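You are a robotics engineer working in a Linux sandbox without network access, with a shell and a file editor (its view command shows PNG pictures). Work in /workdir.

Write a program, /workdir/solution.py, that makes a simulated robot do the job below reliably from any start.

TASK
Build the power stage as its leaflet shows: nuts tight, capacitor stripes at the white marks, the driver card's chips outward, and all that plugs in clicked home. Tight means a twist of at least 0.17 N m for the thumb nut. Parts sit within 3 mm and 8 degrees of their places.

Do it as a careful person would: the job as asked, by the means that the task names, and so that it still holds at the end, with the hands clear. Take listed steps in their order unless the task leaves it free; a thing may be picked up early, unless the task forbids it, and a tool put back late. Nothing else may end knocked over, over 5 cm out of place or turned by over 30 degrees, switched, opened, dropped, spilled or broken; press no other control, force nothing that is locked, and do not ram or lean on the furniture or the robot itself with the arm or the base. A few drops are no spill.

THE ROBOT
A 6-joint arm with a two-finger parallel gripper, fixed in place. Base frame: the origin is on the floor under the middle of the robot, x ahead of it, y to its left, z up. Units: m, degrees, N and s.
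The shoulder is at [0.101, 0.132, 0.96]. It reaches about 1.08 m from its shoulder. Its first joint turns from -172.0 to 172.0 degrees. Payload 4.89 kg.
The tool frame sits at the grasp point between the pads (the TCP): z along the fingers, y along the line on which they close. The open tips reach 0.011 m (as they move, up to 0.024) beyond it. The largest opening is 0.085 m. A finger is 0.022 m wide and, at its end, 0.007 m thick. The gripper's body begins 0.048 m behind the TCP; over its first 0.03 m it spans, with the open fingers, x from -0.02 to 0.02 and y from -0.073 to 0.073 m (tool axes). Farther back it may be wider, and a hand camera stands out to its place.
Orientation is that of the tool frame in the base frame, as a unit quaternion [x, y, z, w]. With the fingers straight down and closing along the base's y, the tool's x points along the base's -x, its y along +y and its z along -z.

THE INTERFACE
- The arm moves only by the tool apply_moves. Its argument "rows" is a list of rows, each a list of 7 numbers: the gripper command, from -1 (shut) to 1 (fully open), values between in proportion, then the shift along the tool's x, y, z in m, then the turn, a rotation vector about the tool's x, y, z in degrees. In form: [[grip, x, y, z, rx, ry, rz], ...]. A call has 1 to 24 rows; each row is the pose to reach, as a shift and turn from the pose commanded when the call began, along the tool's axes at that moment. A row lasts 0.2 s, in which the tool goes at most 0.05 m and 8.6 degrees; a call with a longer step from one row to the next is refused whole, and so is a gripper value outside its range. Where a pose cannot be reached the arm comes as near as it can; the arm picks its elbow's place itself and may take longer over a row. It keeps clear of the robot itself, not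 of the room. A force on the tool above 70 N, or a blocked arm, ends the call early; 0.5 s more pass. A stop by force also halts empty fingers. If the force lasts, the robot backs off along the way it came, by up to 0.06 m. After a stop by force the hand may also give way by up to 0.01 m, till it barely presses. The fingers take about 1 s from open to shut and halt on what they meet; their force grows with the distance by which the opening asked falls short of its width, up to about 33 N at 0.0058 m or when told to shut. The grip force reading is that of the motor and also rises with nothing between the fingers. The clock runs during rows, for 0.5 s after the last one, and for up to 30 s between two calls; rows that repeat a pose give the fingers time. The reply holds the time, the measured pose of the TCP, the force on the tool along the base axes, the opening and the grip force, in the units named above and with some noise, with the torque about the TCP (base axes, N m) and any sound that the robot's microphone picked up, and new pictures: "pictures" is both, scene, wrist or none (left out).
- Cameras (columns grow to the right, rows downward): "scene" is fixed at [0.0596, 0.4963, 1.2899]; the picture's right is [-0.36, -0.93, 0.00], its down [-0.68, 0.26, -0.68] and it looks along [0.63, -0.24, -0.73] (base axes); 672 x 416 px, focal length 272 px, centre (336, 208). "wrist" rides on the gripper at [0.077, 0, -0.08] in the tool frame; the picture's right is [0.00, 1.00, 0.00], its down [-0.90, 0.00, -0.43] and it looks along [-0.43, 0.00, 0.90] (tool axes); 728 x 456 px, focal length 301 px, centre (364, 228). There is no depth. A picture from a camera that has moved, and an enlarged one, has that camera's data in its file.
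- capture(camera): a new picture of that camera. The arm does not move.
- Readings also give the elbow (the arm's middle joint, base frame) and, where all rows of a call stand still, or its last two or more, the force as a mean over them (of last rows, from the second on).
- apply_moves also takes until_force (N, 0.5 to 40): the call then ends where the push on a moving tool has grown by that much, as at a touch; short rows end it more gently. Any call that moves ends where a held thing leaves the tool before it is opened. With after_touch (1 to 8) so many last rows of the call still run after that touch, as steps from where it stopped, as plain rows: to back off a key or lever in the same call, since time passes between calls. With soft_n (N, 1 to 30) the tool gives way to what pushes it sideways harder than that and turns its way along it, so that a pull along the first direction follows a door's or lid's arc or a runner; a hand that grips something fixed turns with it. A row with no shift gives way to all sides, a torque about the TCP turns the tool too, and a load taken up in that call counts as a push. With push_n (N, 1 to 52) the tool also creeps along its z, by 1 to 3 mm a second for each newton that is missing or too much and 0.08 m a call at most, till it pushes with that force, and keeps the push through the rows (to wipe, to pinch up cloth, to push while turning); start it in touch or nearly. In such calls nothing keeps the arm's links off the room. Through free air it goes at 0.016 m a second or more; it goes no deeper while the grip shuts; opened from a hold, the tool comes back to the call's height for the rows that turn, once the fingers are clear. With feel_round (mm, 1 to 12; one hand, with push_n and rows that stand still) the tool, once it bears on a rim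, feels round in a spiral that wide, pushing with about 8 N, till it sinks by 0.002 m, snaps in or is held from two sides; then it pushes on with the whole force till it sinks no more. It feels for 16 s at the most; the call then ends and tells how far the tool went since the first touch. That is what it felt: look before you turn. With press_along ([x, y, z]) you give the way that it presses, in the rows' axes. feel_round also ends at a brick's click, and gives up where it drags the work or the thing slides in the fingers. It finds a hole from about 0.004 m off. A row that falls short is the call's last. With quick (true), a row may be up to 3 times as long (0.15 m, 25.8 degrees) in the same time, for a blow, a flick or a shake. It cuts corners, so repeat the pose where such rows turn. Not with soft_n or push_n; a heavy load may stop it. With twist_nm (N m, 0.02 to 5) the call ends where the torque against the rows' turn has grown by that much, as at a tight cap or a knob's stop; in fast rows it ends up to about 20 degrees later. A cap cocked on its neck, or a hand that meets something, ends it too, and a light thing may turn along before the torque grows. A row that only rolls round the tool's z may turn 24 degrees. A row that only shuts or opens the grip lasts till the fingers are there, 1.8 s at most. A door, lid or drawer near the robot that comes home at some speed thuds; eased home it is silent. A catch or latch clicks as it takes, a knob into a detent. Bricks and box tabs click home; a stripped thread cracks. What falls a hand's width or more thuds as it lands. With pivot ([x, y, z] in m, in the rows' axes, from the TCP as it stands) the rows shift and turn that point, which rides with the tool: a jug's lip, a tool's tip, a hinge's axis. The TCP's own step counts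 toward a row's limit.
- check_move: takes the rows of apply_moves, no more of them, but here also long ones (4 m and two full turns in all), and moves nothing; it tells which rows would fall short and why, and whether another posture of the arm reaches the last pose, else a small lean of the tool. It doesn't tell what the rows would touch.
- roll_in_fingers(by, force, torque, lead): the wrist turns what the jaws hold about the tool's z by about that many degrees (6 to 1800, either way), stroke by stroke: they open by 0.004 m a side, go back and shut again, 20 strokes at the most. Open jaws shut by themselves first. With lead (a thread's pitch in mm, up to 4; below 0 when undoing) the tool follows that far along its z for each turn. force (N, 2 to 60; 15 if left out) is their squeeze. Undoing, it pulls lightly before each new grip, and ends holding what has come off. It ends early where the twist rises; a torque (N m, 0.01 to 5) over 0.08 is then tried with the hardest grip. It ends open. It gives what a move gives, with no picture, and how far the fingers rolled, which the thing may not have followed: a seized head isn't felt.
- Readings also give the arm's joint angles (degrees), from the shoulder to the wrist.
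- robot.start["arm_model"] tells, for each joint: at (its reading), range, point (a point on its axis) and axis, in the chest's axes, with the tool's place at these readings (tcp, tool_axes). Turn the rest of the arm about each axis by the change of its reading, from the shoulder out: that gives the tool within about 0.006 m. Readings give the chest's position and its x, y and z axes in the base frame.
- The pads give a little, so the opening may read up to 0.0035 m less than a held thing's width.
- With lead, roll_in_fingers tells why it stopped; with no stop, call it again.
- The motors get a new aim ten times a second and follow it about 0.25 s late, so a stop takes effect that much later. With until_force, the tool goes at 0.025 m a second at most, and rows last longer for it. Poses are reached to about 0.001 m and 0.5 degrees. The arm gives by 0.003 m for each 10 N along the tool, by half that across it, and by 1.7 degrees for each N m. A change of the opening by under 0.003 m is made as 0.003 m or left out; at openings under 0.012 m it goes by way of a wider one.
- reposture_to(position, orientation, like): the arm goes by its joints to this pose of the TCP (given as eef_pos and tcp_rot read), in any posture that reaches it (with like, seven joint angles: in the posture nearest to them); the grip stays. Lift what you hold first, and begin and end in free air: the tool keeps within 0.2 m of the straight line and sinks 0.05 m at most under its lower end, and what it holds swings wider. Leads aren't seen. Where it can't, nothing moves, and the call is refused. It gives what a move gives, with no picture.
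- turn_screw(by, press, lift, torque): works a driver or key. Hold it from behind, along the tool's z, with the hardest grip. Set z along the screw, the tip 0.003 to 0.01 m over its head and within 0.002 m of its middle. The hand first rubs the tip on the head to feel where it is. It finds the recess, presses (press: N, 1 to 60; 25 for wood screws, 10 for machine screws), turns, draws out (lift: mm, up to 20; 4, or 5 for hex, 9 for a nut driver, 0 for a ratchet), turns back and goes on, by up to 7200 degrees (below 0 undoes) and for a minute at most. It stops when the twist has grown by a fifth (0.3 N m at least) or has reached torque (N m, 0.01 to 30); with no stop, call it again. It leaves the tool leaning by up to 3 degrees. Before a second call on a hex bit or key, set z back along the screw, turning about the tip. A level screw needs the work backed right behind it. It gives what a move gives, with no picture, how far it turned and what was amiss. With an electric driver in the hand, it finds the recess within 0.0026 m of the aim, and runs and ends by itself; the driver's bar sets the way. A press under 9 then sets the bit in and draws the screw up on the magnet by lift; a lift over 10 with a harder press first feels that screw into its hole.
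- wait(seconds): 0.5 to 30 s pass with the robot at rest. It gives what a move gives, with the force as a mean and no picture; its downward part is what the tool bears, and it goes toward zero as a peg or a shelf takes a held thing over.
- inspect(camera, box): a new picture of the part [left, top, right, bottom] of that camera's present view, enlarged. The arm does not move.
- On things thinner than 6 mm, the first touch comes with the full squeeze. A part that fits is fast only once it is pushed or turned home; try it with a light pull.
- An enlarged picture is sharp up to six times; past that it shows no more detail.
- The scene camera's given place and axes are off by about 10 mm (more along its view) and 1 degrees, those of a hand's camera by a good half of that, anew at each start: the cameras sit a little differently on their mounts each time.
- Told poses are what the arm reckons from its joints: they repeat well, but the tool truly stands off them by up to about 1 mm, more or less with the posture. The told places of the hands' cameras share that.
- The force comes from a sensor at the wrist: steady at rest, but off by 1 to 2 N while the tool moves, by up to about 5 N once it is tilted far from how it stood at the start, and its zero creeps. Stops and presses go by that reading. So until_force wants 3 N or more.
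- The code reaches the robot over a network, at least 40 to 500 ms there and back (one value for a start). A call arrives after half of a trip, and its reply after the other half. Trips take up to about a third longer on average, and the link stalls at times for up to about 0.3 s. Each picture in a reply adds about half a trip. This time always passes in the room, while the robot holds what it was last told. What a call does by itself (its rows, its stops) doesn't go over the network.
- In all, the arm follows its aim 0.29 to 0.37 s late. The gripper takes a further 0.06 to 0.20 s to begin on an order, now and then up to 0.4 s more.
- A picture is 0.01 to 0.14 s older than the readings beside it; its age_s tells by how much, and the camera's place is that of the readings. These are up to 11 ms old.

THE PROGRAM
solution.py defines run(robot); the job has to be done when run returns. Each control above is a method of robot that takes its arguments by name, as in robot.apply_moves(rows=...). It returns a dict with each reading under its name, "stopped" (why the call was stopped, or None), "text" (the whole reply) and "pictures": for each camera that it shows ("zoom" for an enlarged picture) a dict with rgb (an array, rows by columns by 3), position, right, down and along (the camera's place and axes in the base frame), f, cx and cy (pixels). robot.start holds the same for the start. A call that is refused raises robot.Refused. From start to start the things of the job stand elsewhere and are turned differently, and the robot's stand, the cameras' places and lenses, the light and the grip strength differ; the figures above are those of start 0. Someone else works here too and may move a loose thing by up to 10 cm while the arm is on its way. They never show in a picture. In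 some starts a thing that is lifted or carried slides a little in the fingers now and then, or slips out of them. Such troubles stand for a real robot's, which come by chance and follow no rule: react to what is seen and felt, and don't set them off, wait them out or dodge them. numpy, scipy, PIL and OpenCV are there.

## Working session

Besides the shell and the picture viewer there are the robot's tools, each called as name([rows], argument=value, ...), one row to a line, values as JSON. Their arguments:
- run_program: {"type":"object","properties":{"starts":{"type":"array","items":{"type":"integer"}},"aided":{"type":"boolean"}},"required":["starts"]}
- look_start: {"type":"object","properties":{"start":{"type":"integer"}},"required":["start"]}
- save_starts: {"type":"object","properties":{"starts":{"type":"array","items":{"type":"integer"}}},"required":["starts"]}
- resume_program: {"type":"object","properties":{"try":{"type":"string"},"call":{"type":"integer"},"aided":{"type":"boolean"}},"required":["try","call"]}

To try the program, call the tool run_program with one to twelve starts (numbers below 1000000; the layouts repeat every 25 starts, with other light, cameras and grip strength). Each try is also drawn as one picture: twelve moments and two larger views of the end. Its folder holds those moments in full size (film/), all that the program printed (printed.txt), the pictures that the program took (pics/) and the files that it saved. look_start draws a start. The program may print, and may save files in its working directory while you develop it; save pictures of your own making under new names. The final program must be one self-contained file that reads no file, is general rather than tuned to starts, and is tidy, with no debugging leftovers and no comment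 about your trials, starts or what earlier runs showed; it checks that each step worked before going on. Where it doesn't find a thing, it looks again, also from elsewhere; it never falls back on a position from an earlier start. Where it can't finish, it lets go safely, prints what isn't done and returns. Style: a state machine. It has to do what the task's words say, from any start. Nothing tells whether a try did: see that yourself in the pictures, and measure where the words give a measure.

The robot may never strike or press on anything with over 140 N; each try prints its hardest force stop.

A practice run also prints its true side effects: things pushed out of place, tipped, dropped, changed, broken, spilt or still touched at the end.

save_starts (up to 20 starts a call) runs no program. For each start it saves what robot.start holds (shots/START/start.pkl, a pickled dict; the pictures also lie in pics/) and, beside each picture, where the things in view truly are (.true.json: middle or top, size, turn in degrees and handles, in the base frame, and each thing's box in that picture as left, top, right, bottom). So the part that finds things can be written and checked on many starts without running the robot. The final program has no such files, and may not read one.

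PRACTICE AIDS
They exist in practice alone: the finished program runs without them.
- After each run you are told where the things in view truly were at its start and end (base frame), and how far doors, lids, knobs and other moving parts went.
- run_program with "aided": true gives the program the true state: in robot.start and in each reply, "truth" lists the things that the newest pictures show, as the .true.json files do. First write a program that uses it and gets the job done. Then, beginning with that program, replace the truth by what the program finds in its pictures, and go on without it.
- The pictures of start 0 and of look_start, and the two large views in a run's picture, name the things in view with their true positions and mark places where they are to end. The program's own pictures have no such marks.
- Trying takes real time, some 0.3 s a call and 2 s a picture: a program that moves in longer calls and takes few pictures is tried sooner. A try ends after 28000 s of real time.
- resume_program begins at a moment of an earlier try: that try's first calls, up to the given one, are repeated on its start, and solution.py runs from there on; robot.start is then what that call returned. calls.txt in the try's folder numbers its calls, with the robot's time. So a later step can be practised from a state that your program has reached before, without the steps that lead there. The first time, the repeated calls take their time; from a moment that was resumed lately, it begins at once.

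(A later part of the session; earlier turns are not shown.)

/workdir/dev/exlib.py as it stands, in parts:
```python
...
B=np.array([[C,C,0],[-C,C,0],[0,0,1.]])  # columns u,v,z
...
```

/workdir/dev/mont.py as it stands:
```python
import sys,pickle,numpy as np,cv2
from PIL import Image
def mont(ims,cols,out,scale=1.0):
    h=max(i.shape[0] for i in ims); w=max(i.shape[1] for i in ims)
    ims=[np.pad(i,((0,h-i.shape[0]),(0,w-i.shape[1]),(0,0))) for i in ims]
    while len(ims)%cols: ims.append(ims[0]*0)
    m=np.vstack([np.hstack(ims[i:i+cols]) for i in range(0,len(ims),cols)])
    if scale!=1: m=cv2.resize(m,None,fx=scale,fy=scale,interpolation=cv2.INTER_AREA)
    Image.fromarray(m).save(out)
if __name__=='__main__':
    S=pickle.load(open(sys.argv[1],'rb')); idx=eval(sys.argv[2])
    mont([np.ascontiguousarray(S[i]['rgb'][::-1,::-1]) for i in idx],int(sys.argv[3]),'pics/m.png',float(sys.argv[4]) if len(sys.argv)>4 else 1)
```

View /workdir/pics/m.png

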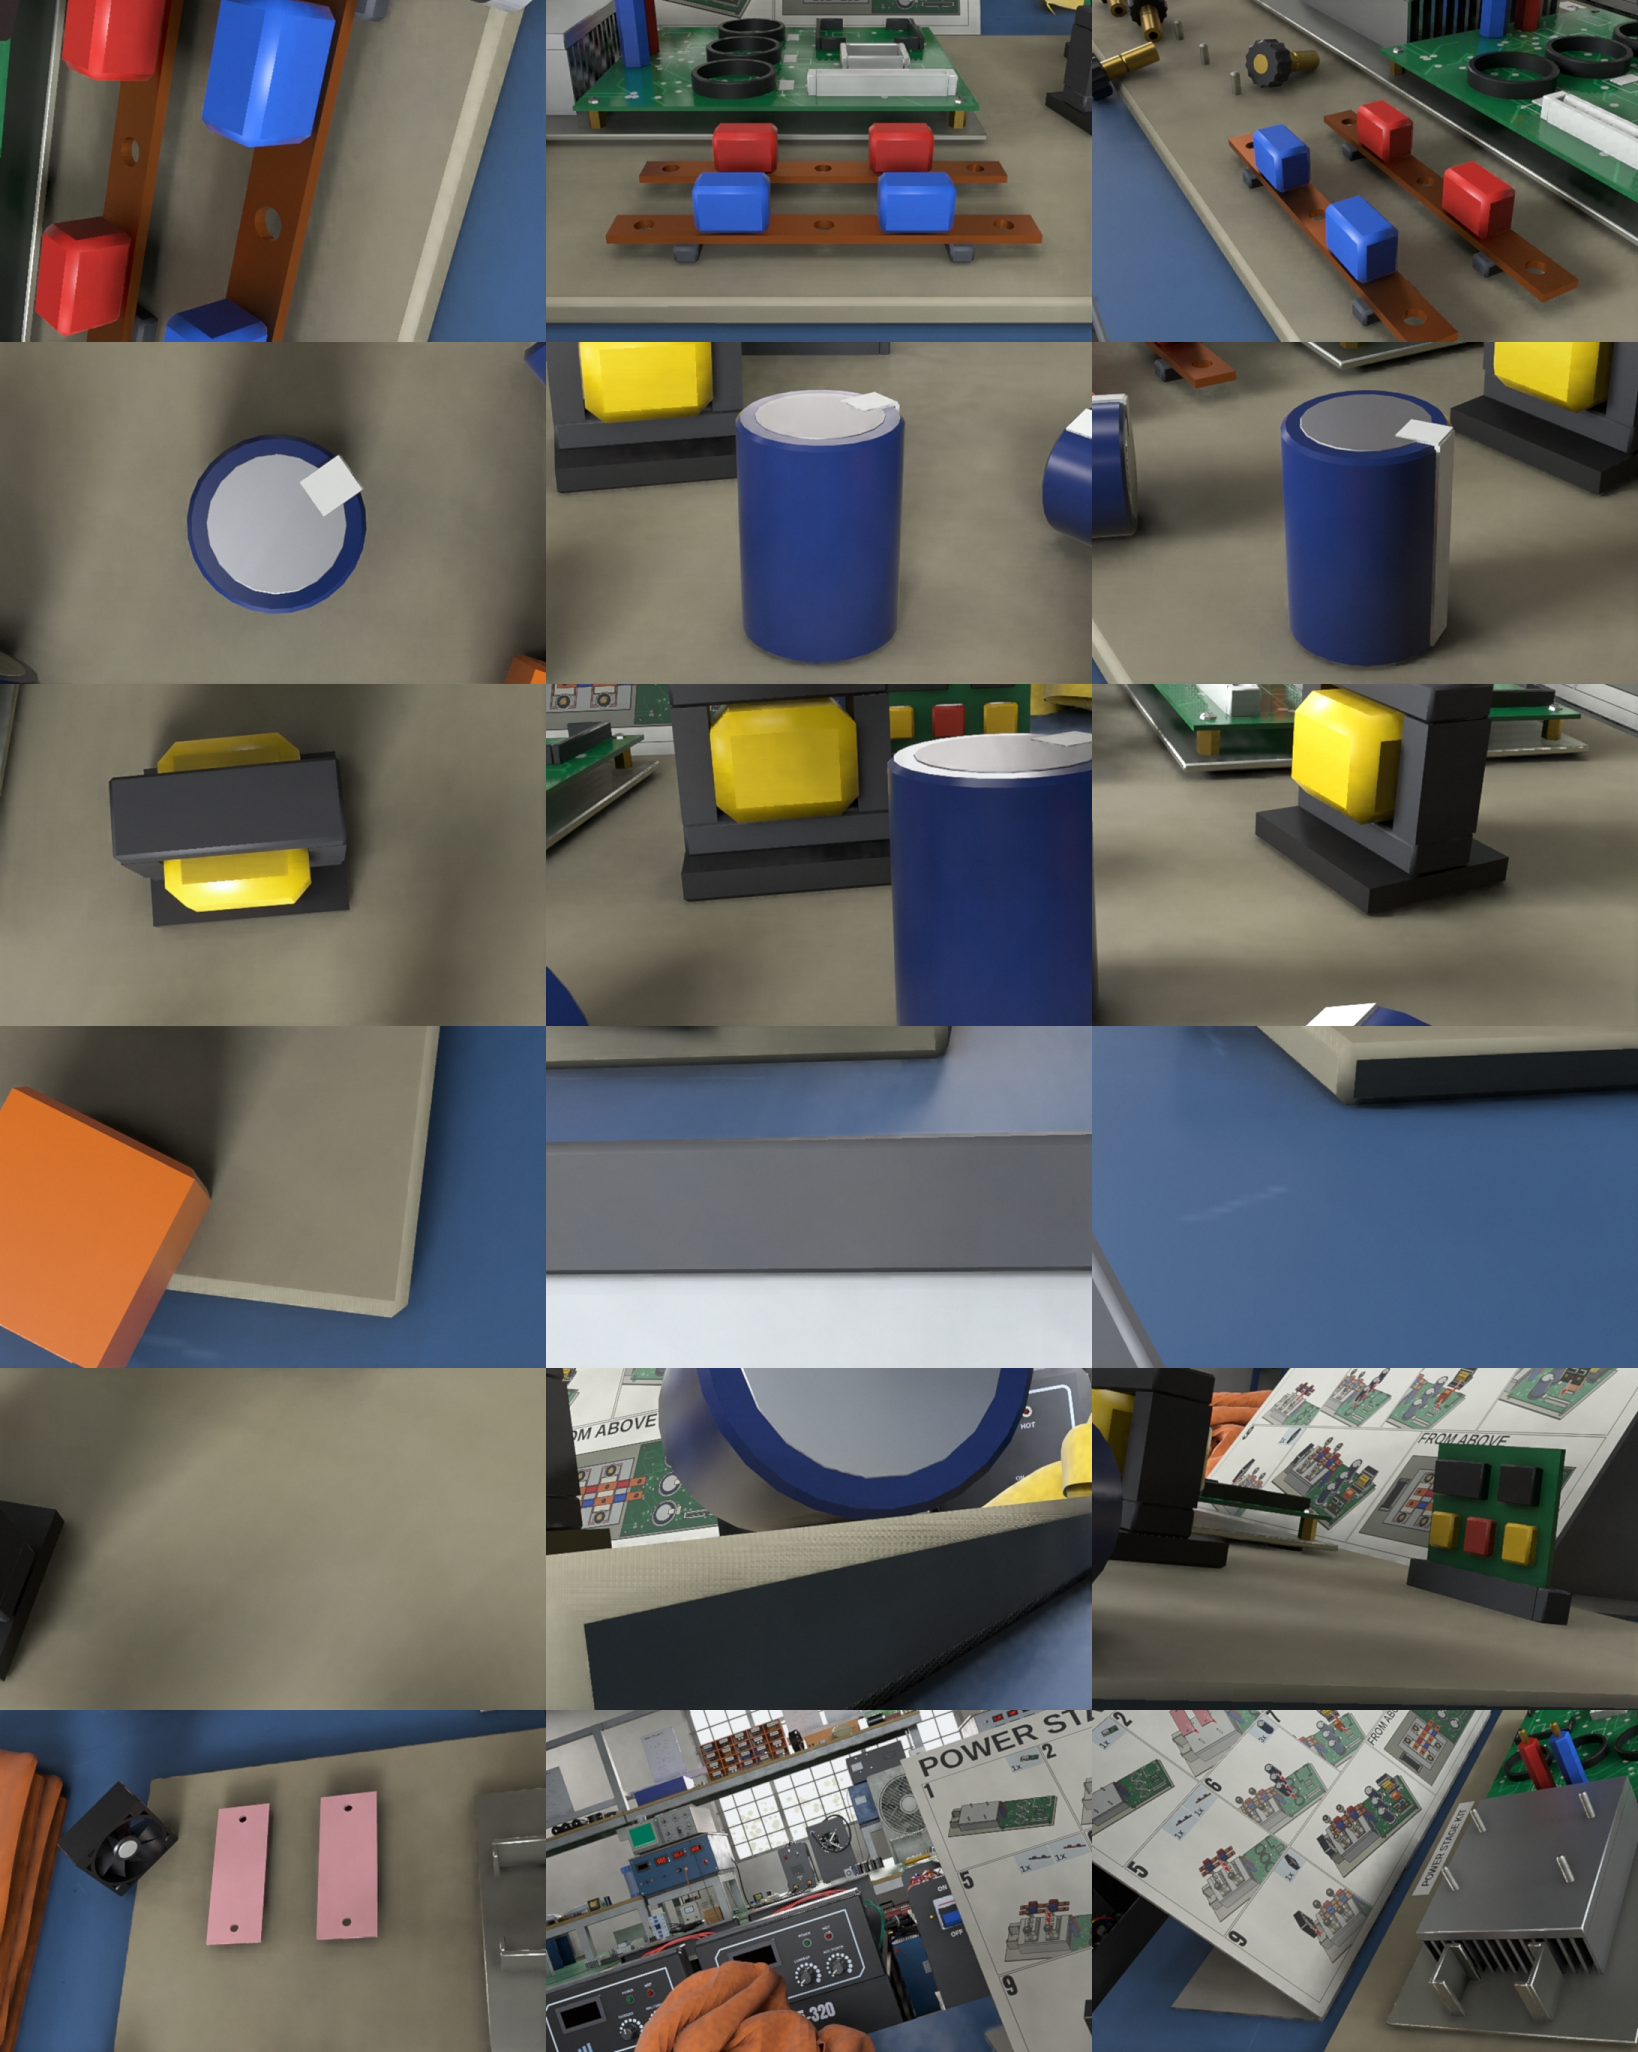

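```bash
cd /workdir; mkdir -p src; cat > src/a_geom.py <<'EOF'
import numpy as np
import cv2
from scipy import ndimage, optimize
from scipy.spatial import ConvexHull, cKDTree
from scipy.spatial.transform import Rotation

# Lengths are in mm and angles in degrees throughout; the robot's metres are converted at the interface.
X, Y, Z = np.eye(3)


# ---------------------------------------------------------------- poses

def unit(v):
    v = np.asarray(v, float)
    return v / np.maximum(np.linalg.norm(v, axis=-1, keepdims=True), 1e-12)


def rot(axis, degrees):
    return Rotation.from_rotvec(unit(axis) * degrees, degrees=True).as_matrix()


def rotvec(R):
    return Rotation.from_matrix(R).as_rotvec(degrees=True)


def pose(p=(0, 0, 0), R=np.eye(3)):
    T = np.eye(4)
    T[:3, :3], T[:3, 3] = R, p
    return T


def twist(x):
    """The pose for a shift x[:3] and a rotation vector x[3:]."""
    return pose(x[:3], Rotation.from_rotvec(x[3:], degrees=True).as_matrix())


def inv(T):
    return pose(-T[:3, :3].T @ T[:3, 3], T[:3, :3].T)


def apply(T, points):
    return np.asarray(points, float) @ T[:3, :3].T + T[:3, 3]


def shifted(T, by):
    return pose(T[:3, 3] + by, T[:3, :3])


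def frame(y, z):
    """The rotation with this z axis and its y axis as near as may be to y."""
    z = unit(z)
    x = unit(np.cross(y, z))
    return np.column_stack([x, np.cross(z, x), z])


def angle(a, b):
    return float(np.degrees(np.arccos(np.clip(unit(a) @ unit(b), -1, 1))))


def gap(A, B):
    """Distance and turn between two poses."""
    return np.linalg.norm(A[:3, 3] - B[:3, 3]), np.linalg.norm(rotvec(A[:3, :3].T @ B[:3, :3]))


def heading(v):
    return float(np.degrees(np.arctan2(v[1], v[0])))


def wrap(a):
    return (a + 180) % 360 - 180


def blend(A, B, share):
    turn = rotvec(A[:3, :3].T @ B[:3, :3])
    return pose(A[:3, 3] + share * (B[:3, 3] - A[:3, 3]), A[:3, :3] @ twist(np.r_[0, 0, 0, turn * share])[:3, :3])


# ---------------------------------------------------------------- kinematics

class Kinematics:
    """Closed-form kinematics of the six-joint arm in its elbow-up, wrist-down posture (base frame)."""

    def __init__(self, start):
        model = start["arm_model"]
        points = np.array(model["point"]) * 1000
        side = np.array(model["axis"][1])
        flat = lambda v: np.linalg.norm(v - (v @ side) * side)
        self.origin = points[0] + np.array(start["chest position"]) * 1000
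        self.upper, self.fore = flat(points[3] - points[1]), flat(points[4] - points[3])
        self.offset = (points[6] - points[0]) @ side
        self.link = np.linalg.norm(points[6] - points[5] - ((points[6] - points[5]) @ model["axis"][6]) * np.array(model["axis"][6]))
        self.hand = (np.array(model["tcp"]) * 1000 - points[5]) @ model["axis"][6]
        self.limits = np.delete(np.array(model["range"]), 2, axis=0)

    def orientation(self, q):
        return rot(Z, q[0]) @ rot(Y, q[1] + q[2] - q[3]) @ rot(X, 90 - q[4]) @ rot(Y, 180) @ rot(Z, q[5])

    def solve(self, T):
        """Joint angles and the places of shoulder, elbow and wrist joints, or None out of reach."""
        tool = T[:3, 2]
        wrist = T[:3, 3] - self.hand * tool - self.origin
        radius = np.hypot(wrist[0], wrist[1])
        if radius < self.offset + 100:
            return None
        pan = np.arctan2(wrist[1], wrist[0]) - np.arcsin(self.offset / radius)
        out, side = np.array([np.cos(pan), np.sin(pan), 0]), np.array([-np.sin(pan), np.cos(pan), 0])
        link = unit((tool @ out) * Z - tool[2] * out)
        bend = wrist - self.link * link
        r, h = bend @ out, bend[2]
        cosine = (r * r + h * h - self.upper ** 2 - self.fore ** 2) / (2 * self.upper * self.fore)
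        if abs(cosine) >= 1:
            return None
        elbow = np.arccos(cosine)
        lift = np.arctan2(r, h) - np.arctan2(self.fore * np.sin(elbow), self.upper + self.fore * cosine)
        pitch = np.arctan2(-link[2], link @ out)
        across = np.array([link[1] * tool[2] - link[2] * tool[1], link[2] * tool[0] - link[0] * tool[2],
                           link[0] * tool[1] - link[1] * tool[0]])
        roll = np.arctan2(-(T[:3, 0] @ across) * SIGN, -(T[:3, 0] @ link))
        q = np.degrees([pan, lift, elbow, lift + elbow - pitch, np.arccos(np.clip(tool @ side, -1, 1)), roll])
        knee = self.upper * (np.sin(lift) * out + np.cos(lift) * Z)
        return q, self.origin + np.array([knee, bend - self.offset * side, bend, wrist])
SIGN=1
EOF
python3 - <<'EOF'
exec(open('src/a_geom.py').read())
import pickle
S=pickle.load(open('runs/005_start1/shots.pkl','rb'))
k=Kinematics(pickle.load(open('shots/1/start.pkl','rb')))
print(k.__dict__)
for s in S[::4]:
    T=pose(np.array(s['eef'])*1000,Rotation.from_quat(s['rot']).as_matrix())
    r=k.solve(T); q=np.delete(s['q'],2)
    print(q, None if r is None else np.round(r[0],1), np.round(gap(pose(R=k.orientation(q)),pose(R=T[:3,:3]))[1],2))
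EOF
```

```text
{'origin': array([ 5.980e+01, -1.000e-01,  9.602e+02]), 'upper': np.float64(425.0022167324705), 'fore': np.float64(391.90601697785576), 'offset': np.float64(133.93486999999996), 'link': np.float64(99.96209319761212), 'hand': np.float64(242.03041), 'limits': array([[-170.,  170.],
       [ -95.,  112.],
       [   2.,  164.],
       [ -66.,  273.],
       [-170.,  170.],
       [-175.,  175.]])}
[ 24.4  36.7  63.8 135.   77.9 -16.9] [ 24.4  36.8  63.8 135.   77.9  16.9] 0.09
[ 30.7  32.7  69.1 104.5  89.   45.8] [ 30.7  32.8  69.1 104.4  89.  -45.8] 0.14
[ 26.8  38.6  60.  106.3  88.4 175.3] [  26.8   38.7   60.   106.3   88.5 -175.4] 0.1
[ 48.1  46.5  67.2 108.  121.2 147.2] [  48.1   46.5   67.2  108.1  121.1 -147.2] 0.13
[ 30.5  70.5   1.7  65.9 101.3 161.5] None 0.06
[24.7 63.8  5.4 95.  73.6 92.4] [ 24.7  63.9   5.4  95.2  73.6 -92.5] 0.11
[  6.7  45.2 135.8 237.5  53.2  45.8] [  6.7  45.3 135.7 237.6  53.1 -45.8] 0.17
[  -7.6   31.3   94.3  110.5   58.5 -117. ] [ -7.6  31.3  94.3 110.5  58.5 116.9] 0.08
[ 10.8  73.1   2.9  59.8  99.2 -40.7] None 0.06
[-30.6  43.1 103.1 150.6  43.  -79.6] [-30.6  43.2 103.1 150.6  42.9  79.6] 0.12
[ -16.    86.9    3.8   53.4   35.6 -143.6] [-16.   87.2   3.2  53.1  35.6 143.5] 0.12
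```

```bash
cd /workdir; python3 - <<'EOF'
s=open('src/a_geom.py').read()
s=s.replace("-(T[:3, 0] @ across) * SIGN","T[:3, 0] @ across").replace("SIGN=1\n","")
open('src/a_geom.py','w').write(s)
EOF
cat > dev/exlib.py <<'EOF'
import pickle
CAM=pose([77,0,-80],frame([-0.903,0,-0.4297],[-0.4297,0,0.903]))
class XArm:
    def __init__(s,robot,station=np.eye(4)):
        s.r=robot; s.last=robot.start; s.k=Kinematics(robot.start) if 'arm_model' in robot.start else None; s.g=1.0; s.S=station
    @property
    def T(s): return inv(s.S)@pose(np.array(s.last['eef_pos'])*1000,Rotation.from_quat(s.last['tcp_rot']).as_matrix())
    def q(s,T):
        r=s.k.solve(s.S@T)
        if r is None: return None
        q=r[0]
        if np.any(q<s.k.limits[:,0]+3) or np.any(q>s.k.limits[:,1]-3) or q[2]<10: return None
        return q
    def rows(s,poses,**kw):
        ref=s.T
        for i in range(0,len(poses),24):
            ch=poses[i:i+24]
            rows=[[float(x) for x in (s.g,*((inv(ref)@P)[:3,3]/1000),*rotvec((inv(ref)@P)[:3,:3]))] for P in ch]
            s.last=s.r.apply_moves(rows=rows,**kw); ref=ch[-1]
            if s.last['stopped']: print('STOP',s.last['stopped']); break
        return s.last
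    def go(s,T,g=None,hold=1,step=45,**kw):
        if g is not None: s.g=g
        A=s.T; qa=s.k.solve(s.S@A)[0]; qb=s.q(T)
        if qb is None: print('unreachable',T[:3,3]); return None
        n=max(1,int(np.ceil(max(gap(A,T)[0]/step,np.abs(qb-qa).max()/7))))
        while True:
            P=[pose(A[:3,3]+(T[:3,3]-A[:3,3])*k/n,s.S[:3,:3].T@s.k.orientation(qa+(qb-qa)*k/n)) for k in range(n+1)]
            if max(gap(a,b)[1] for a,b in zip(P,P[1:]))<8.3: break
            n+=1
        return s.rows(P[1:]+[T]*hold,**kw)
    def view(s,target,az,el,dist):
        a,e=np.radians(az),np.radians(el)
        h=np.array([np.sin(a),np.cos(a),0])
        along=h*np.sin(e)-Z*np.cos(e); down=h*np.cos(e)+Z*np.sin(e)
        return pose(np.array(target)-dist*along,frame(down,along))@inv(CAM)
    def look(s,target,az,el,dist,up=170):
        T=s.view(target,az,el,dist)
        if s.q(T) is None: print('unreachable view',target,az,el); return False
        if min(s.T[2,3],T[2,3])<up and gap(s.T,T)[0]>60:
            if s.T[2,3]<up: s.go(shifted(s.T,Z*(up-s.T[2,3])),hold=0)
            if T[2,3]<up: s.go(shifted(T,Z*(up-T[2,3])),hold=0)
        s.go(T,hold=2); return True
SHOTS=[]
def shot(a,zoom=1,tag='',at=(364,228),cam='wrist'):
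    if zoom==1: r=a.r.capture(camera=cam); p=r['pictures'][cam]
    else:
        w,h=728/zoom,456/zoom
        r=a.r.inspect(camera=cam,box=[round(at[0]-w/2),round(at[1]-h/2),round(at[0]+w/2),round(at[1]+h/2)]); p=r['pictures']['zoom']
    p=dict(p); p['tag']=tag; p['eef']=a.last['eef_pos']; p['rot']=a.last['tcp_rot']; p['truth']=r.get('truth'); p['q']=a.last['joint angles']; p['S']=a.S; p['w']=a.last['grip_width']
    SHOTS.append(p); return p
def dump(): pickle.dump(SHOTS,open('shots.pkl','wb'))
def station(robot):
    pl=[t for t in robot.start['truth'] if 'plate' in t['name']][0]
    R=rot(Z,pl['yaw']); p=np.array(pl['centre'])*1000; p[2]=750
    return pose(p+R@[270,-40,0],R)
def things(robot,S):
    return [(t['name'],apply(inv(S),np.array(t['centre'])*1000),t) for t in robot.start['truth']]
EOF
cat > dev/e1.py <<'EOF'
def run(robot):
    S=station(robot); a=XArm(robot,S)
    for az,el,d in [(0,10,330),(0,25,330),(60,25,330),(-60,25,330),(120,20,330),(-120,20,330),(-60,45,300),(0,50,300),(60,45,300)]:
        if a.look([40,0,20],az,el,d): shot(a,2,'chassis')
    for t,n in (([85,0,20],'pcb'),([-70,0,40],'hs')):
      for az,el,d in [(0,0,220),(0,60,230),(50,55,230) if n=='hs' else (-70,55,230),(-30,25,220)]:
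        if a.look(t,az,el,d): shot(a,2.2,n)
    th=things(robot,S)
    for n,t,views in (('mod',th[1][1],[(0,0),(0,65),(80,62)]),('fan',th[4][1],[(0,0),(0,60),(80,60)]),('nut',th[7][1],[(0,0),(0,65),(-40,65)]),('nutl',th[5][1],[(0,0),(0,65),(50,65)]),('rel',th[15][1],[(0,10),(0,60),(80,60),(-70,50)]),('tra',th[14][1],[(0,10),(0,55),(-80,55)]),('card',[309,62,26],[(0,10),(0,55),(80,55),(150,45)]),('pla',[-307,40,9],[(0,0),(0,65),(80,65)]),('bar',[115,-148,16],[(0,0)])):
      for az,el in views:
        if a.look(t,az,el,230): shot(a,{'nut':6,'nutl':6,'rel':6,'cap':5,'bar':3,'pla':3}.get(n,4),n)
    # the gripper before the scene camera
    sc=robot.start['pictures']['scene']; c=apply(inv(S),np.array(sc['position'])*1000+np.array(sc['along'])*330)
    print(c)
    al=S[:3,:3].T@np.array(sc['along']); al[2]=0; al=unit(al)
    c[2]=max(c[2],330)
    for y in (al,np.cross(Z,al)):
        T=pose(c,frame(y,-Z))
        if a.q(T) is None: T=pose(c,frame(-y,-Z))
        a.go(shifted(a.T,Z*100)); a.go(T)
        for g in (1,0,-1) if y is not al else (1,):
            a.go(T,g,hold=6); pc=(S@T@[0,0,-50,1])[:3]/1000-sc['position']
            at=(sc['cx']+sc['f']*(pc@sc['right'])/(pc@sc['along']),sc['cy']+sc['f']*(pc@sc['down'])/(pc@sc['along']))
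            shot(a,2.5,'grip',at,'scene'); shot(a,1,'fing')
    dump()
EOF
cat src/a_geom.py dev/exlib.py dev/e1.py > solution.py
```

```text
(no output)
```

run_program(starts=[6], aided=true)

```text
start 6: the program ran to its end; ended at 252 s after 163 calls; force stops 0; side effects: none; picture: runs/006_start6/film.png
truly, at the start (base frame, m): pink insulator plate middle [0.436, 0.691, 0.759], turned -45.0 degrees; white switching module middle [0.334, 0.581, 0.769], turned -41.0 degrees; pink insulator plate middle [0.383, 0.744, 0.759], turned -45.0 degrees; white switching module middle [0.284, 0.631, 0.769], turned -51.0 degrees; small square fan middle [0.222, 0.726, 0.777], turned -166.0 degrees; thumb nut middle [0.378, 0.535, 0.76], turned 175.0 degrees; thumb nut middle [0.425, 0.477, 0.76], turned -91.0 degrees; thumb nut middle [0.443, 0.415, 0.77], turned -45.0 degrees; thumb nut middle [0.493, 0.383, 0.76], turned -106.0 degrees; red bus bar middle [0.592, 0.302, 0.766], turned -45.0 degrees; blue bus bar middle [0.52, 0.262, 0.756], turned -83.0 degrees; striped capacitor middle [0.627, 0.102, 0.758], turned -127.0 degrees; striped capacitor middle [0.72, 0.146, 0.775], turned -10.0 degrees; striped capacitor middle [0.844, 0.041, 0.758], turned -79.0 degrees; main transformer middle [0.774, 0.275, 0.772], turned 15.0 degrees; orange start relay middle [0.73, 0.205, 0.761], turned 138.0 degrees
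truly, at the end (base frame, m): pink insulator plate middle [0.436, 0.691, 0.759], turned -45.0 degrees; white switching module middle [0.334, 0.581, 0.769], turned -41.0 degrees; pink insulator plate middle [0.383, 0.744, 0.759], turned -45.0 degrees; white switching module middle [0.284, 0.631, 0.769], turned -51.0 degrees; small square fan middle [0.222, 0.726, 0.777], turned -166.0 degrees; thumb nut middle [0.378, 0.535, 0.76], turned 175.0 degrees; thumb nut middle [0.425, 0.477, 0.76], turned -91.0 degrees; thumb nut middle [0.443, 0.415, 0.77], turned -45.0 degrees; thumb nut middle [0.493, 0.383, 0.76], turned -106.0 degrees; red bus bar middle [0.592, 0.302, 0.766], turned -45.0 degrees; blue bus bar middle [0.52, 0.262, 0.756], turned -83.0 degrees; striped capacitor middle [0.72, 0.146, 0.775], turned -10.0 degrees; striped capacitor middle [0.844, 0.041, 0.758], turned -79.0 degrees; main transformer middle [0.774, 0.275, 0.772], turned 15.0 degrees; orange start relay middle [0.73, 0.205, 0.761], turned 138.0 degrees; green driver card middle [0.862, 0.296, 0.776], turned -45.0 degrees
unreachable view [309, 62, 26] 0 10
unreachable view [309, 62, 26] 150 45
unreachable view [-307, 40, 9] 0 0
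[-237.42359059  -47.17636663  213.773     ]
```

```bash
cd /workdir; d=$(ls -d runs/* | tail -1); python3 -c "
import pickle
print([(i,s['tag']) for i,s in enumerate(pickle.load(open('$d/shots.pkl','rb')))])"
python3 dev/mont.py $d/shots.pkl "range(17,41)" 4 0.62
```

```text
[(0, 'chassis'), (1, 'chassis'), (2, 'chassis'), (3, 'chassis'), (4, 'chassis'), (5, 'chassis'), (6, 'chassis'), (7, 'chassis'), (8, 'chassis'), (9, 'pcb'), (10, 'pcb'), (11, 'pcb'), (12, 'pcb'), (13, 'hs'), (14, 'hs'), (15, 'hs'), (16, 'hs'), (17, 'mod'), (18, 'mod'), (19, 'mod'), (20, 'fan'), (21, 'fan'), (22, 'fan'), (23, 'nut'), (24, 'nut'), (25, 'nut'), (26, 'nutl'), (27, 'nutl'), (28, 'nutl'), (29, 'rel'), (30, 'rel'), (31, 'rel'), (32, 'rel'), (33, 'tra'), (34, 'tra'), (35, 'tra'), (36, 'card'), (37, 'card'), (38, 'pla'), (39, 'pla'), (40, 'bar'), (41, 'grip'), (42, 'fing'), (43, 'grip'), (44, 'fing'), (45, 'grip'), (46, 'fing'), (47, 'grip'), (48, 'fing')]
```

View /workdir/pics/m.png

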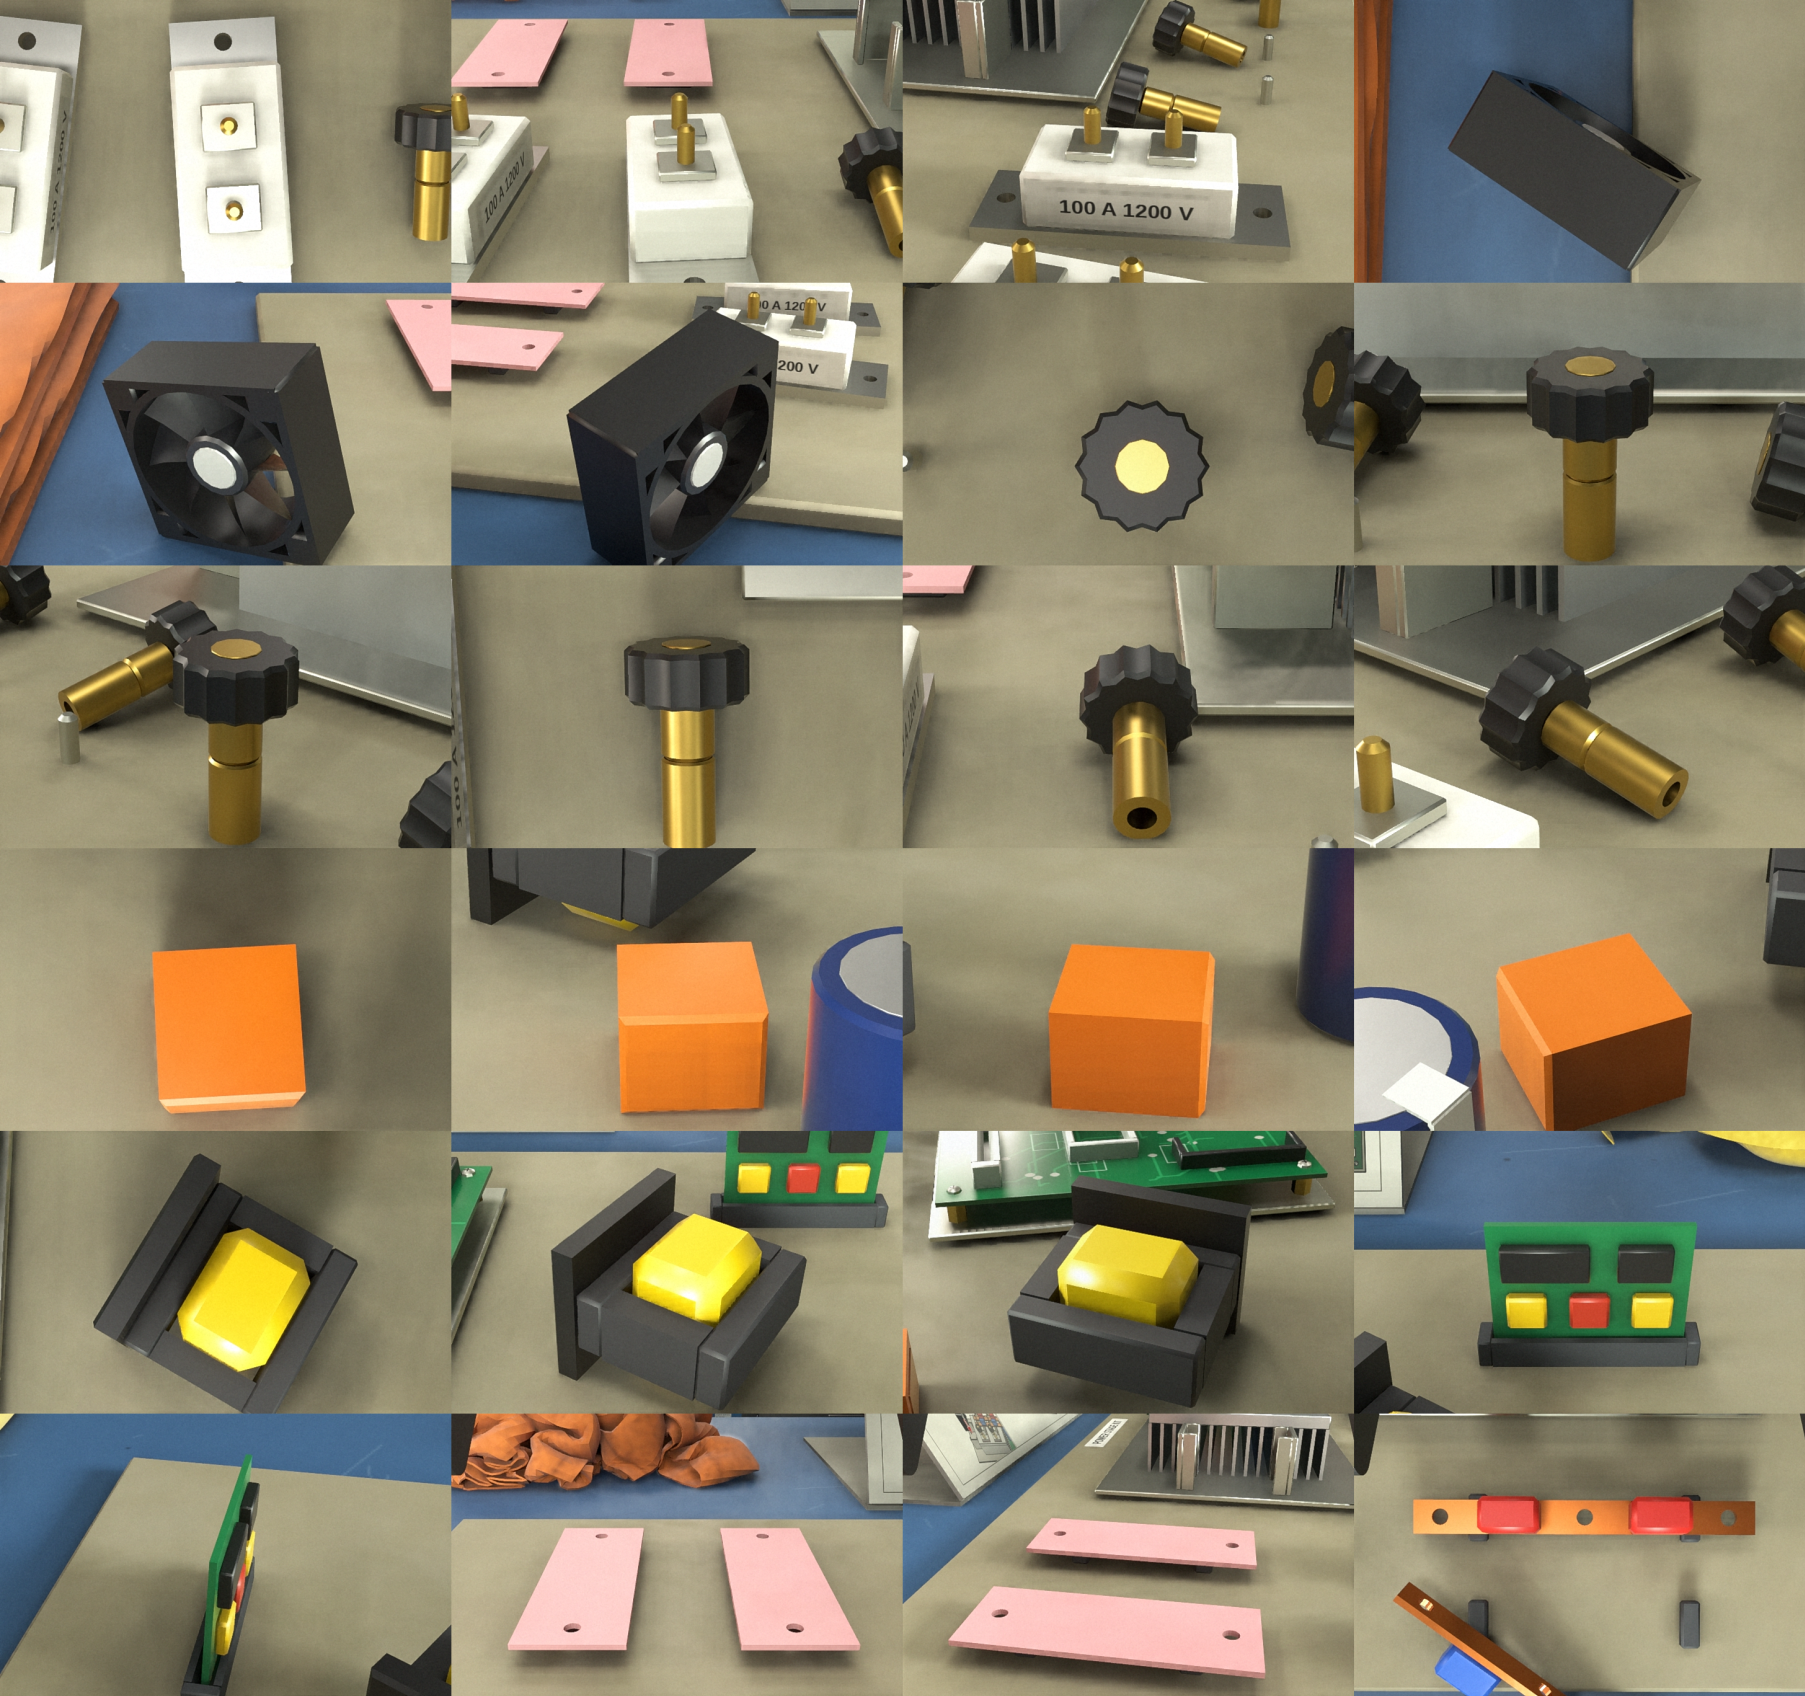

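```bash
cd /workdir; cat > dev/ba.py <<'EOF'
exec(open('src/a_geom.py').read())
import pickle,sys,itertools
from scipy.sparse import lil_matrix
def camT(s): 
    R=np.column_stack([s['right'],s['down'],s['along']]); u,_,vt=np.linalg.svd(R)
    return inv(s['S'])@pose(np.array(s['position'])*1000,u@vt)
S=pickle.load(open(sys.argv[1],'rb')); idx=eval(sys.argv[2])
sift=cv2.SIFT_create(contrastThreshold=0.02)
F={}
for i in idx:
    k,d=sift.detectAndCompute(cv2.cvtColor(S[i]['rgb'],cv2.COLOR_RGB2GRAY),None)
    p=np.array([x.pt for x in k])+0.5-0.25
    F[i]=(np.column_stack([(p[:,0]-S[i]['cx'])/S[i]['f'],(p[:,1]-S[i]['cy'])/S[i]['f'],np.ones(len(p))]),d)
M=[]
for i,j in itertools.combinations(idx,2):
    m=[a for a,b in cv2.BFMatcher().knnMatch(F[i][1],F[j][1],k=2) if a.distance<0.72*b.distance]
    for a in m: M.append((i,j,*F[i][0][a.queryIdx],*F[j][0][a.trainIdx]))
M=np.array(M); I=M[:,0].astype(int); J=M[:,1].astype(int); print(len(M))
T0=np.array([camT(s) for s in S])
def tri(x,per=None):
    T=T0@twist(x[:6])
    if per is not None:
        T=T.copy()
        for n,i in enumerate(idx): T[i]=T[i]@twist(per[6*n:6*n+6])
    def ray(k,v):
        v=v.copy(); r2=(v[:,:2]**2).sum(1,keepdims=True); v[:,:2]*=1+x[6]+x[7]*r2
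        return unit(np.einsum('nij,nj->ni',T[k,:3,:3],v))
    a,b=ray(I,M[:,2:5]),ray(J,M[:,5:8]); d=T[J,:3,3]-T[I,:3,3]; n=np.cross(a,b); nn=np.linalg.norm(n,axis=1)
    t=(np.cross(d,b)*n).sum(1)/nn**2
    return (d*n).sum(1)/nn,T[I,:3,3]+a*t[:,None],nn
x=np.zeros(8)
for thr in (20,5,2,1):
    e,P,nn=tri(x); ok=(abs(e)<thr)&(abs(P[:,2]-20)<45)&(nn>0.12)&(abs(P[:,1])<120)
    x=optimize.least_squares(lambda x:np.r_[tri(x)[0][ok],x[:3]*.01,x[6:]*(1e4 if len(sys.argv)<4 else 0)],x,loss='soft_l1',f_scale=thr/6).x
    e=tri(x)[0][ok]; print(ok.sum(),np.round(x,3),np.median(abs(e))*1.48)
w=np.tile([1/.4]*3+[1/.06]*3,len(idx))*.1
y=optimize.least_squares(lambda y:np.r_[tri(y[:8],y[8:])[0][ok],y[8:]*w,y[:3]*.01,y[6:8]*(1e4 if len(sys.argv)<4 else 0)],np.r_[x,np.zeros(6*len(idx))],loss='soft_l1',f_scale=.15).x
e,P,nn=tri(y[:8],y[8:]); print(np.round(y[:8],3),np.median(abs(e[ok]))*1.48); print(np.round(y[8:].reshape(-1,6).std(0),3))
z=P[ok&(nn>.3)&(P[:,0]>20)&(P[:,0]<150)&(abs(P[:,1])<70),2]; print(np.percentile(z,[10,25,50,75,90]))
T=T0@twist(y[:6])
for n,i in enumerate(idx): T[i]=T[i]@twist(y[8+6*n:14+6*n])
for s,t in zip(S,T): s['T']=t
pickle.dump(S,open(sys.argv[1].replace('shots','cal'),'wb'))
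EOF
python3 dev/ba.py runs/006_start6/shots.pkl "list(range(17))" free;python3 dev/ba.py runs/006_start6/shots.pkl "list(range(17))"; python3 dev/mont.py runs/006_start6/shots.pkl "range(41,49)" 4 0.62;  python3 -c "
from PIL import Image
Image.open('/workdir/pics/m.png').rotate(180).save('/workdir/pics/m.png')"
```

```text
12931
5423 [ 1.933e+00  7.237e+00  3.609e+00 -1.510e-01 -2.500e-02 -1.250e-01
 -3.000e-03 -3.000e-03] 0.3398514360274909
5683 [ 2.244e+00  7.244e+00  4.362e+00 -1.550e-01 -7.200e-02 -1.920e-01
 -1.000e-03  5.000e-03] 0.29417506358892276
5558 [ 2.245e+00  7.237e+00  4.515e+00 -1.580e-01 -7.300e-02 -1.910e-01
 -1.000e-03  7.000e-03] 0.28429926539094924
5389 [ 2.231e+00  7.236e+00  4.742e+00 -1.610e-01 -7.000e-02 -1.900e-01
 -1.000e-03  1.100e-02] 0.2721139539580139
[ 1.45100e+00  2.85700e+00  2.33354e+02 -1.84000e-01 -1.91000e-01
 -2.00000e-03 -1.00000e-03  1.00000e-03] 0.03084892222914298
[3.8042e+01 1.4098e+01 3.4074e+01 1.9000e-02 2.1000e-02 1.0000e-02]
[17.02767763 20.85158273 20.99182492 21.04640217 21.15529241]
12931
5423 [ 1.875  7.258  4.4   -0.148 -0.015 -0.136 -0.    -0.   ] 0.3377742307039421
5683 [ 2.221  7.267  4.486 -0.15  -0.068 -0.191 -0.     0.   ] 0.2991334863514458
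5558 [ 2.229  7.261  4.481 -0.151 -0.07  -0.187 -0.     0.   ] 0.29275684153838333
5392 [ 2.226  7.26   4.499 -0.153 -0.069 -0.183 -0.     0.   ] 0.2806649438597621
[ 1.43900e+00  2.86300e+00  2.33304e+02 -1.78000e-01 -1.82000e-01
 -8.00000e-03 -0.00000e+00  0.00000e+00] 0.03124458083483991
[3.8034e+01 1.4098e+01 3.4064e+01 2.0000e-02 2.1000e-02 1.0000e-02]
[17.0141412  20.84285502 20.98130327 21.03790921 21.15079861]
```

View /workdir/pics/m.png

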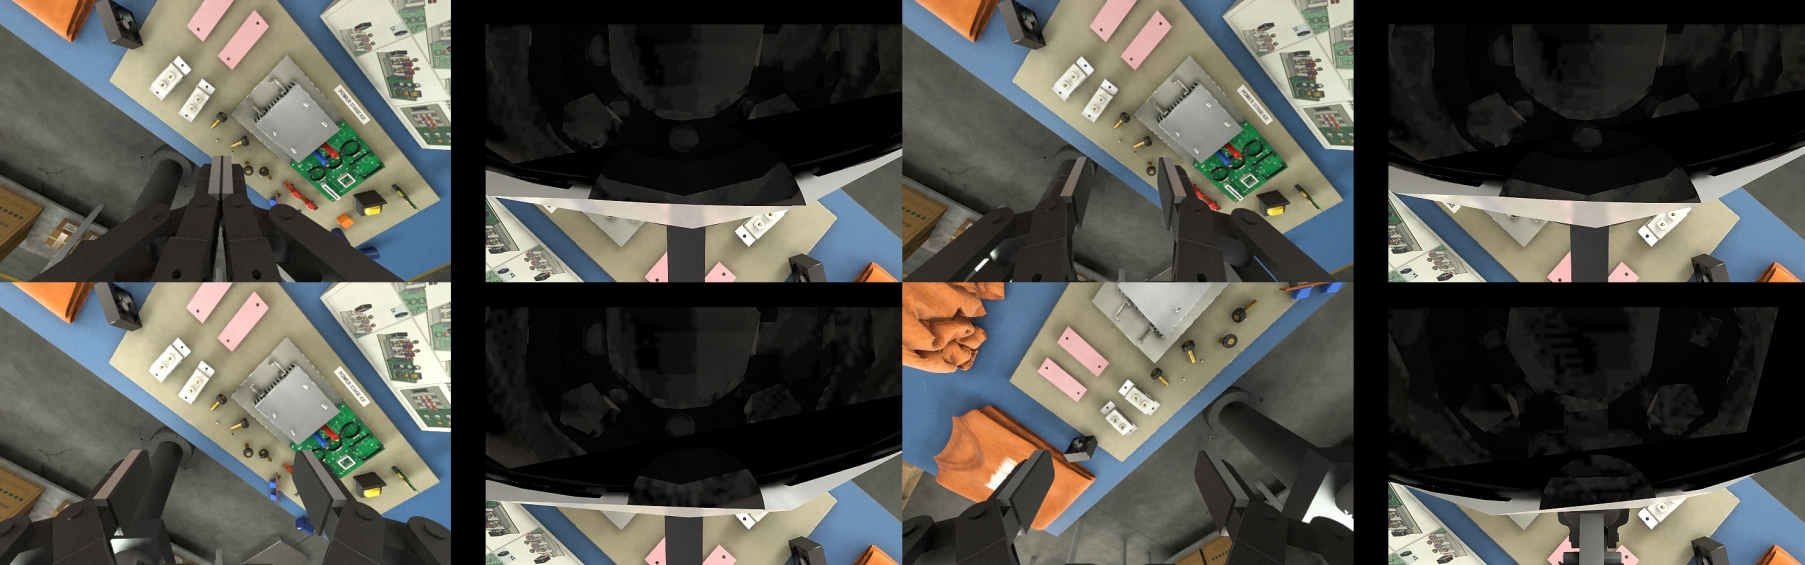

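```bash
cd /workdir; python3 - <<'EOF'
s=open('dev/ba.py').read()
s=s.replace("return (d*n).sum(1)/nn,","return (d*n).sum(1)/nn*250/np.maximum(abs(t),20),")
s=s.replace("from scipy.sparse import lil_matrix","np.set_printoptions(suppress=True,linewidth=150)")
s=s.replace("len(idx))*.1","len(idx))*.6")
open('dev/ba.py','w').write(s)
EOF
python3 dev/ba.py runs/006_start6/shots.pkl "list(range(17))"
cat > dev/ortho.py <<'EOF'
exec(open('/workdir/src/a_geom.py').read())
import pickle,sys
from PIL import Image
sys.path.insert(0,'/workdir/dev')
from mont import mont
np.set_printoptions(suppress=True,linewidth=170,precision=2)
def proj(s,P):
    c=apply(inv(s['T']),P); return np.stack([s['cx']+s['f']*c[...,0]/c[...,2],s['cy']+s['f']*c[...,1]/c[...,2]],-1)
def ortho(s,o,ex,ey,xr,yr,res=5,tick=10):
    xs=np.arange(xr[0],xr[1],1/res); ys=np.arange(yr[1],yr[0],-1/res)
    P=np.array(o)+xs[None,:,None]*np.array(ex)+ys[:,None,None]*np.array(ey)
    uv=(proj(s,P)-.5).astype(np.float32)
    im=cv2.remap(s['rgb'],uv[...,0],uv[...,1],cv2.INTER_CUBIC)
    ov=im.copy()
    for x in range(int(np.ceil(xr[0]/tick))*tick,int(xr[1]),tick):
        k=round((x-xr[0])*res); cv2.line(ov,(k,0),(k,im.shape[0]),(255,0,255),1); cv2.putText(im,str(x),(k+2,11),0,.4,(255,255,0),1); cv2.putText(ov,str(x),(k+2,11),0,.4,(255,255,0),1)
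    for y in range(int(np.ceil(yr[0]/tick))*tick,int(yr[1]),tick):
        k=round((yr[1]-y)*res); cv2.line(ov,(0,k),(im.shape[1],k),(255,0,255),1); cv2.putText(im,str(y),(2,k-2),0,.4,(255,255,0),1); cv2.putText(ov,str(y),(2,k-2),0,.4,(255,255,0),1)
    return cv2.addWeighted(im,.6,ov,.4,0)
EOF
python3 - <<'EOF'
exec(open('dev/ortho.py').read())
S=pickle.load(open('runs/006_start6/cal.pkl','rb'))
mont([ortho(S[9],[0,0,23],X,Y,(5,165),(-80,80),5),ortho(S[13],[0,0,46],X,Y,(-160,10),(-80,80),5),ortho(S[10],[0,-57,0],X,Z,(5,165),(0,100),5),ortho(S[14],[0,-40,0],X,Z,(-160,10),(0,100),5)],2,'pics/m.png')
im=Image.open('pics/m.png'); im.crop((0,0,im.width,1300)).save('pics/m.png')
EOF
```

```text
12931
5500 [ 1.59   7.205  3.266 -0.168  0.034 -0.117 -0.    -0.   ] 0.2830114406463959
5720 [ 2.233  7.306  4.41  -0.146 -0.07  -0.189 -0.     0.   ] 0.2239771173108392
5585 [ 2.251  7.321  4.466 -0.143 -0.073 -0.188 -0.     0.   ] 0.21832043225515546
5466 [ 2.255  7.314  4.473 -0.145 -0.074 -0.181 -0.     0.   ] 0.21171357064868596
[ 2.36   7.049  4.602 -0.176 -0.092 -0.177 -0.    -0.   ] 0.1030958576027314
[0.148 0.073 0.063 0.006 0.012 0.007]
[17.70874035 17.95165034 18.12111168 18.3571155  18.8748744 ]
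```

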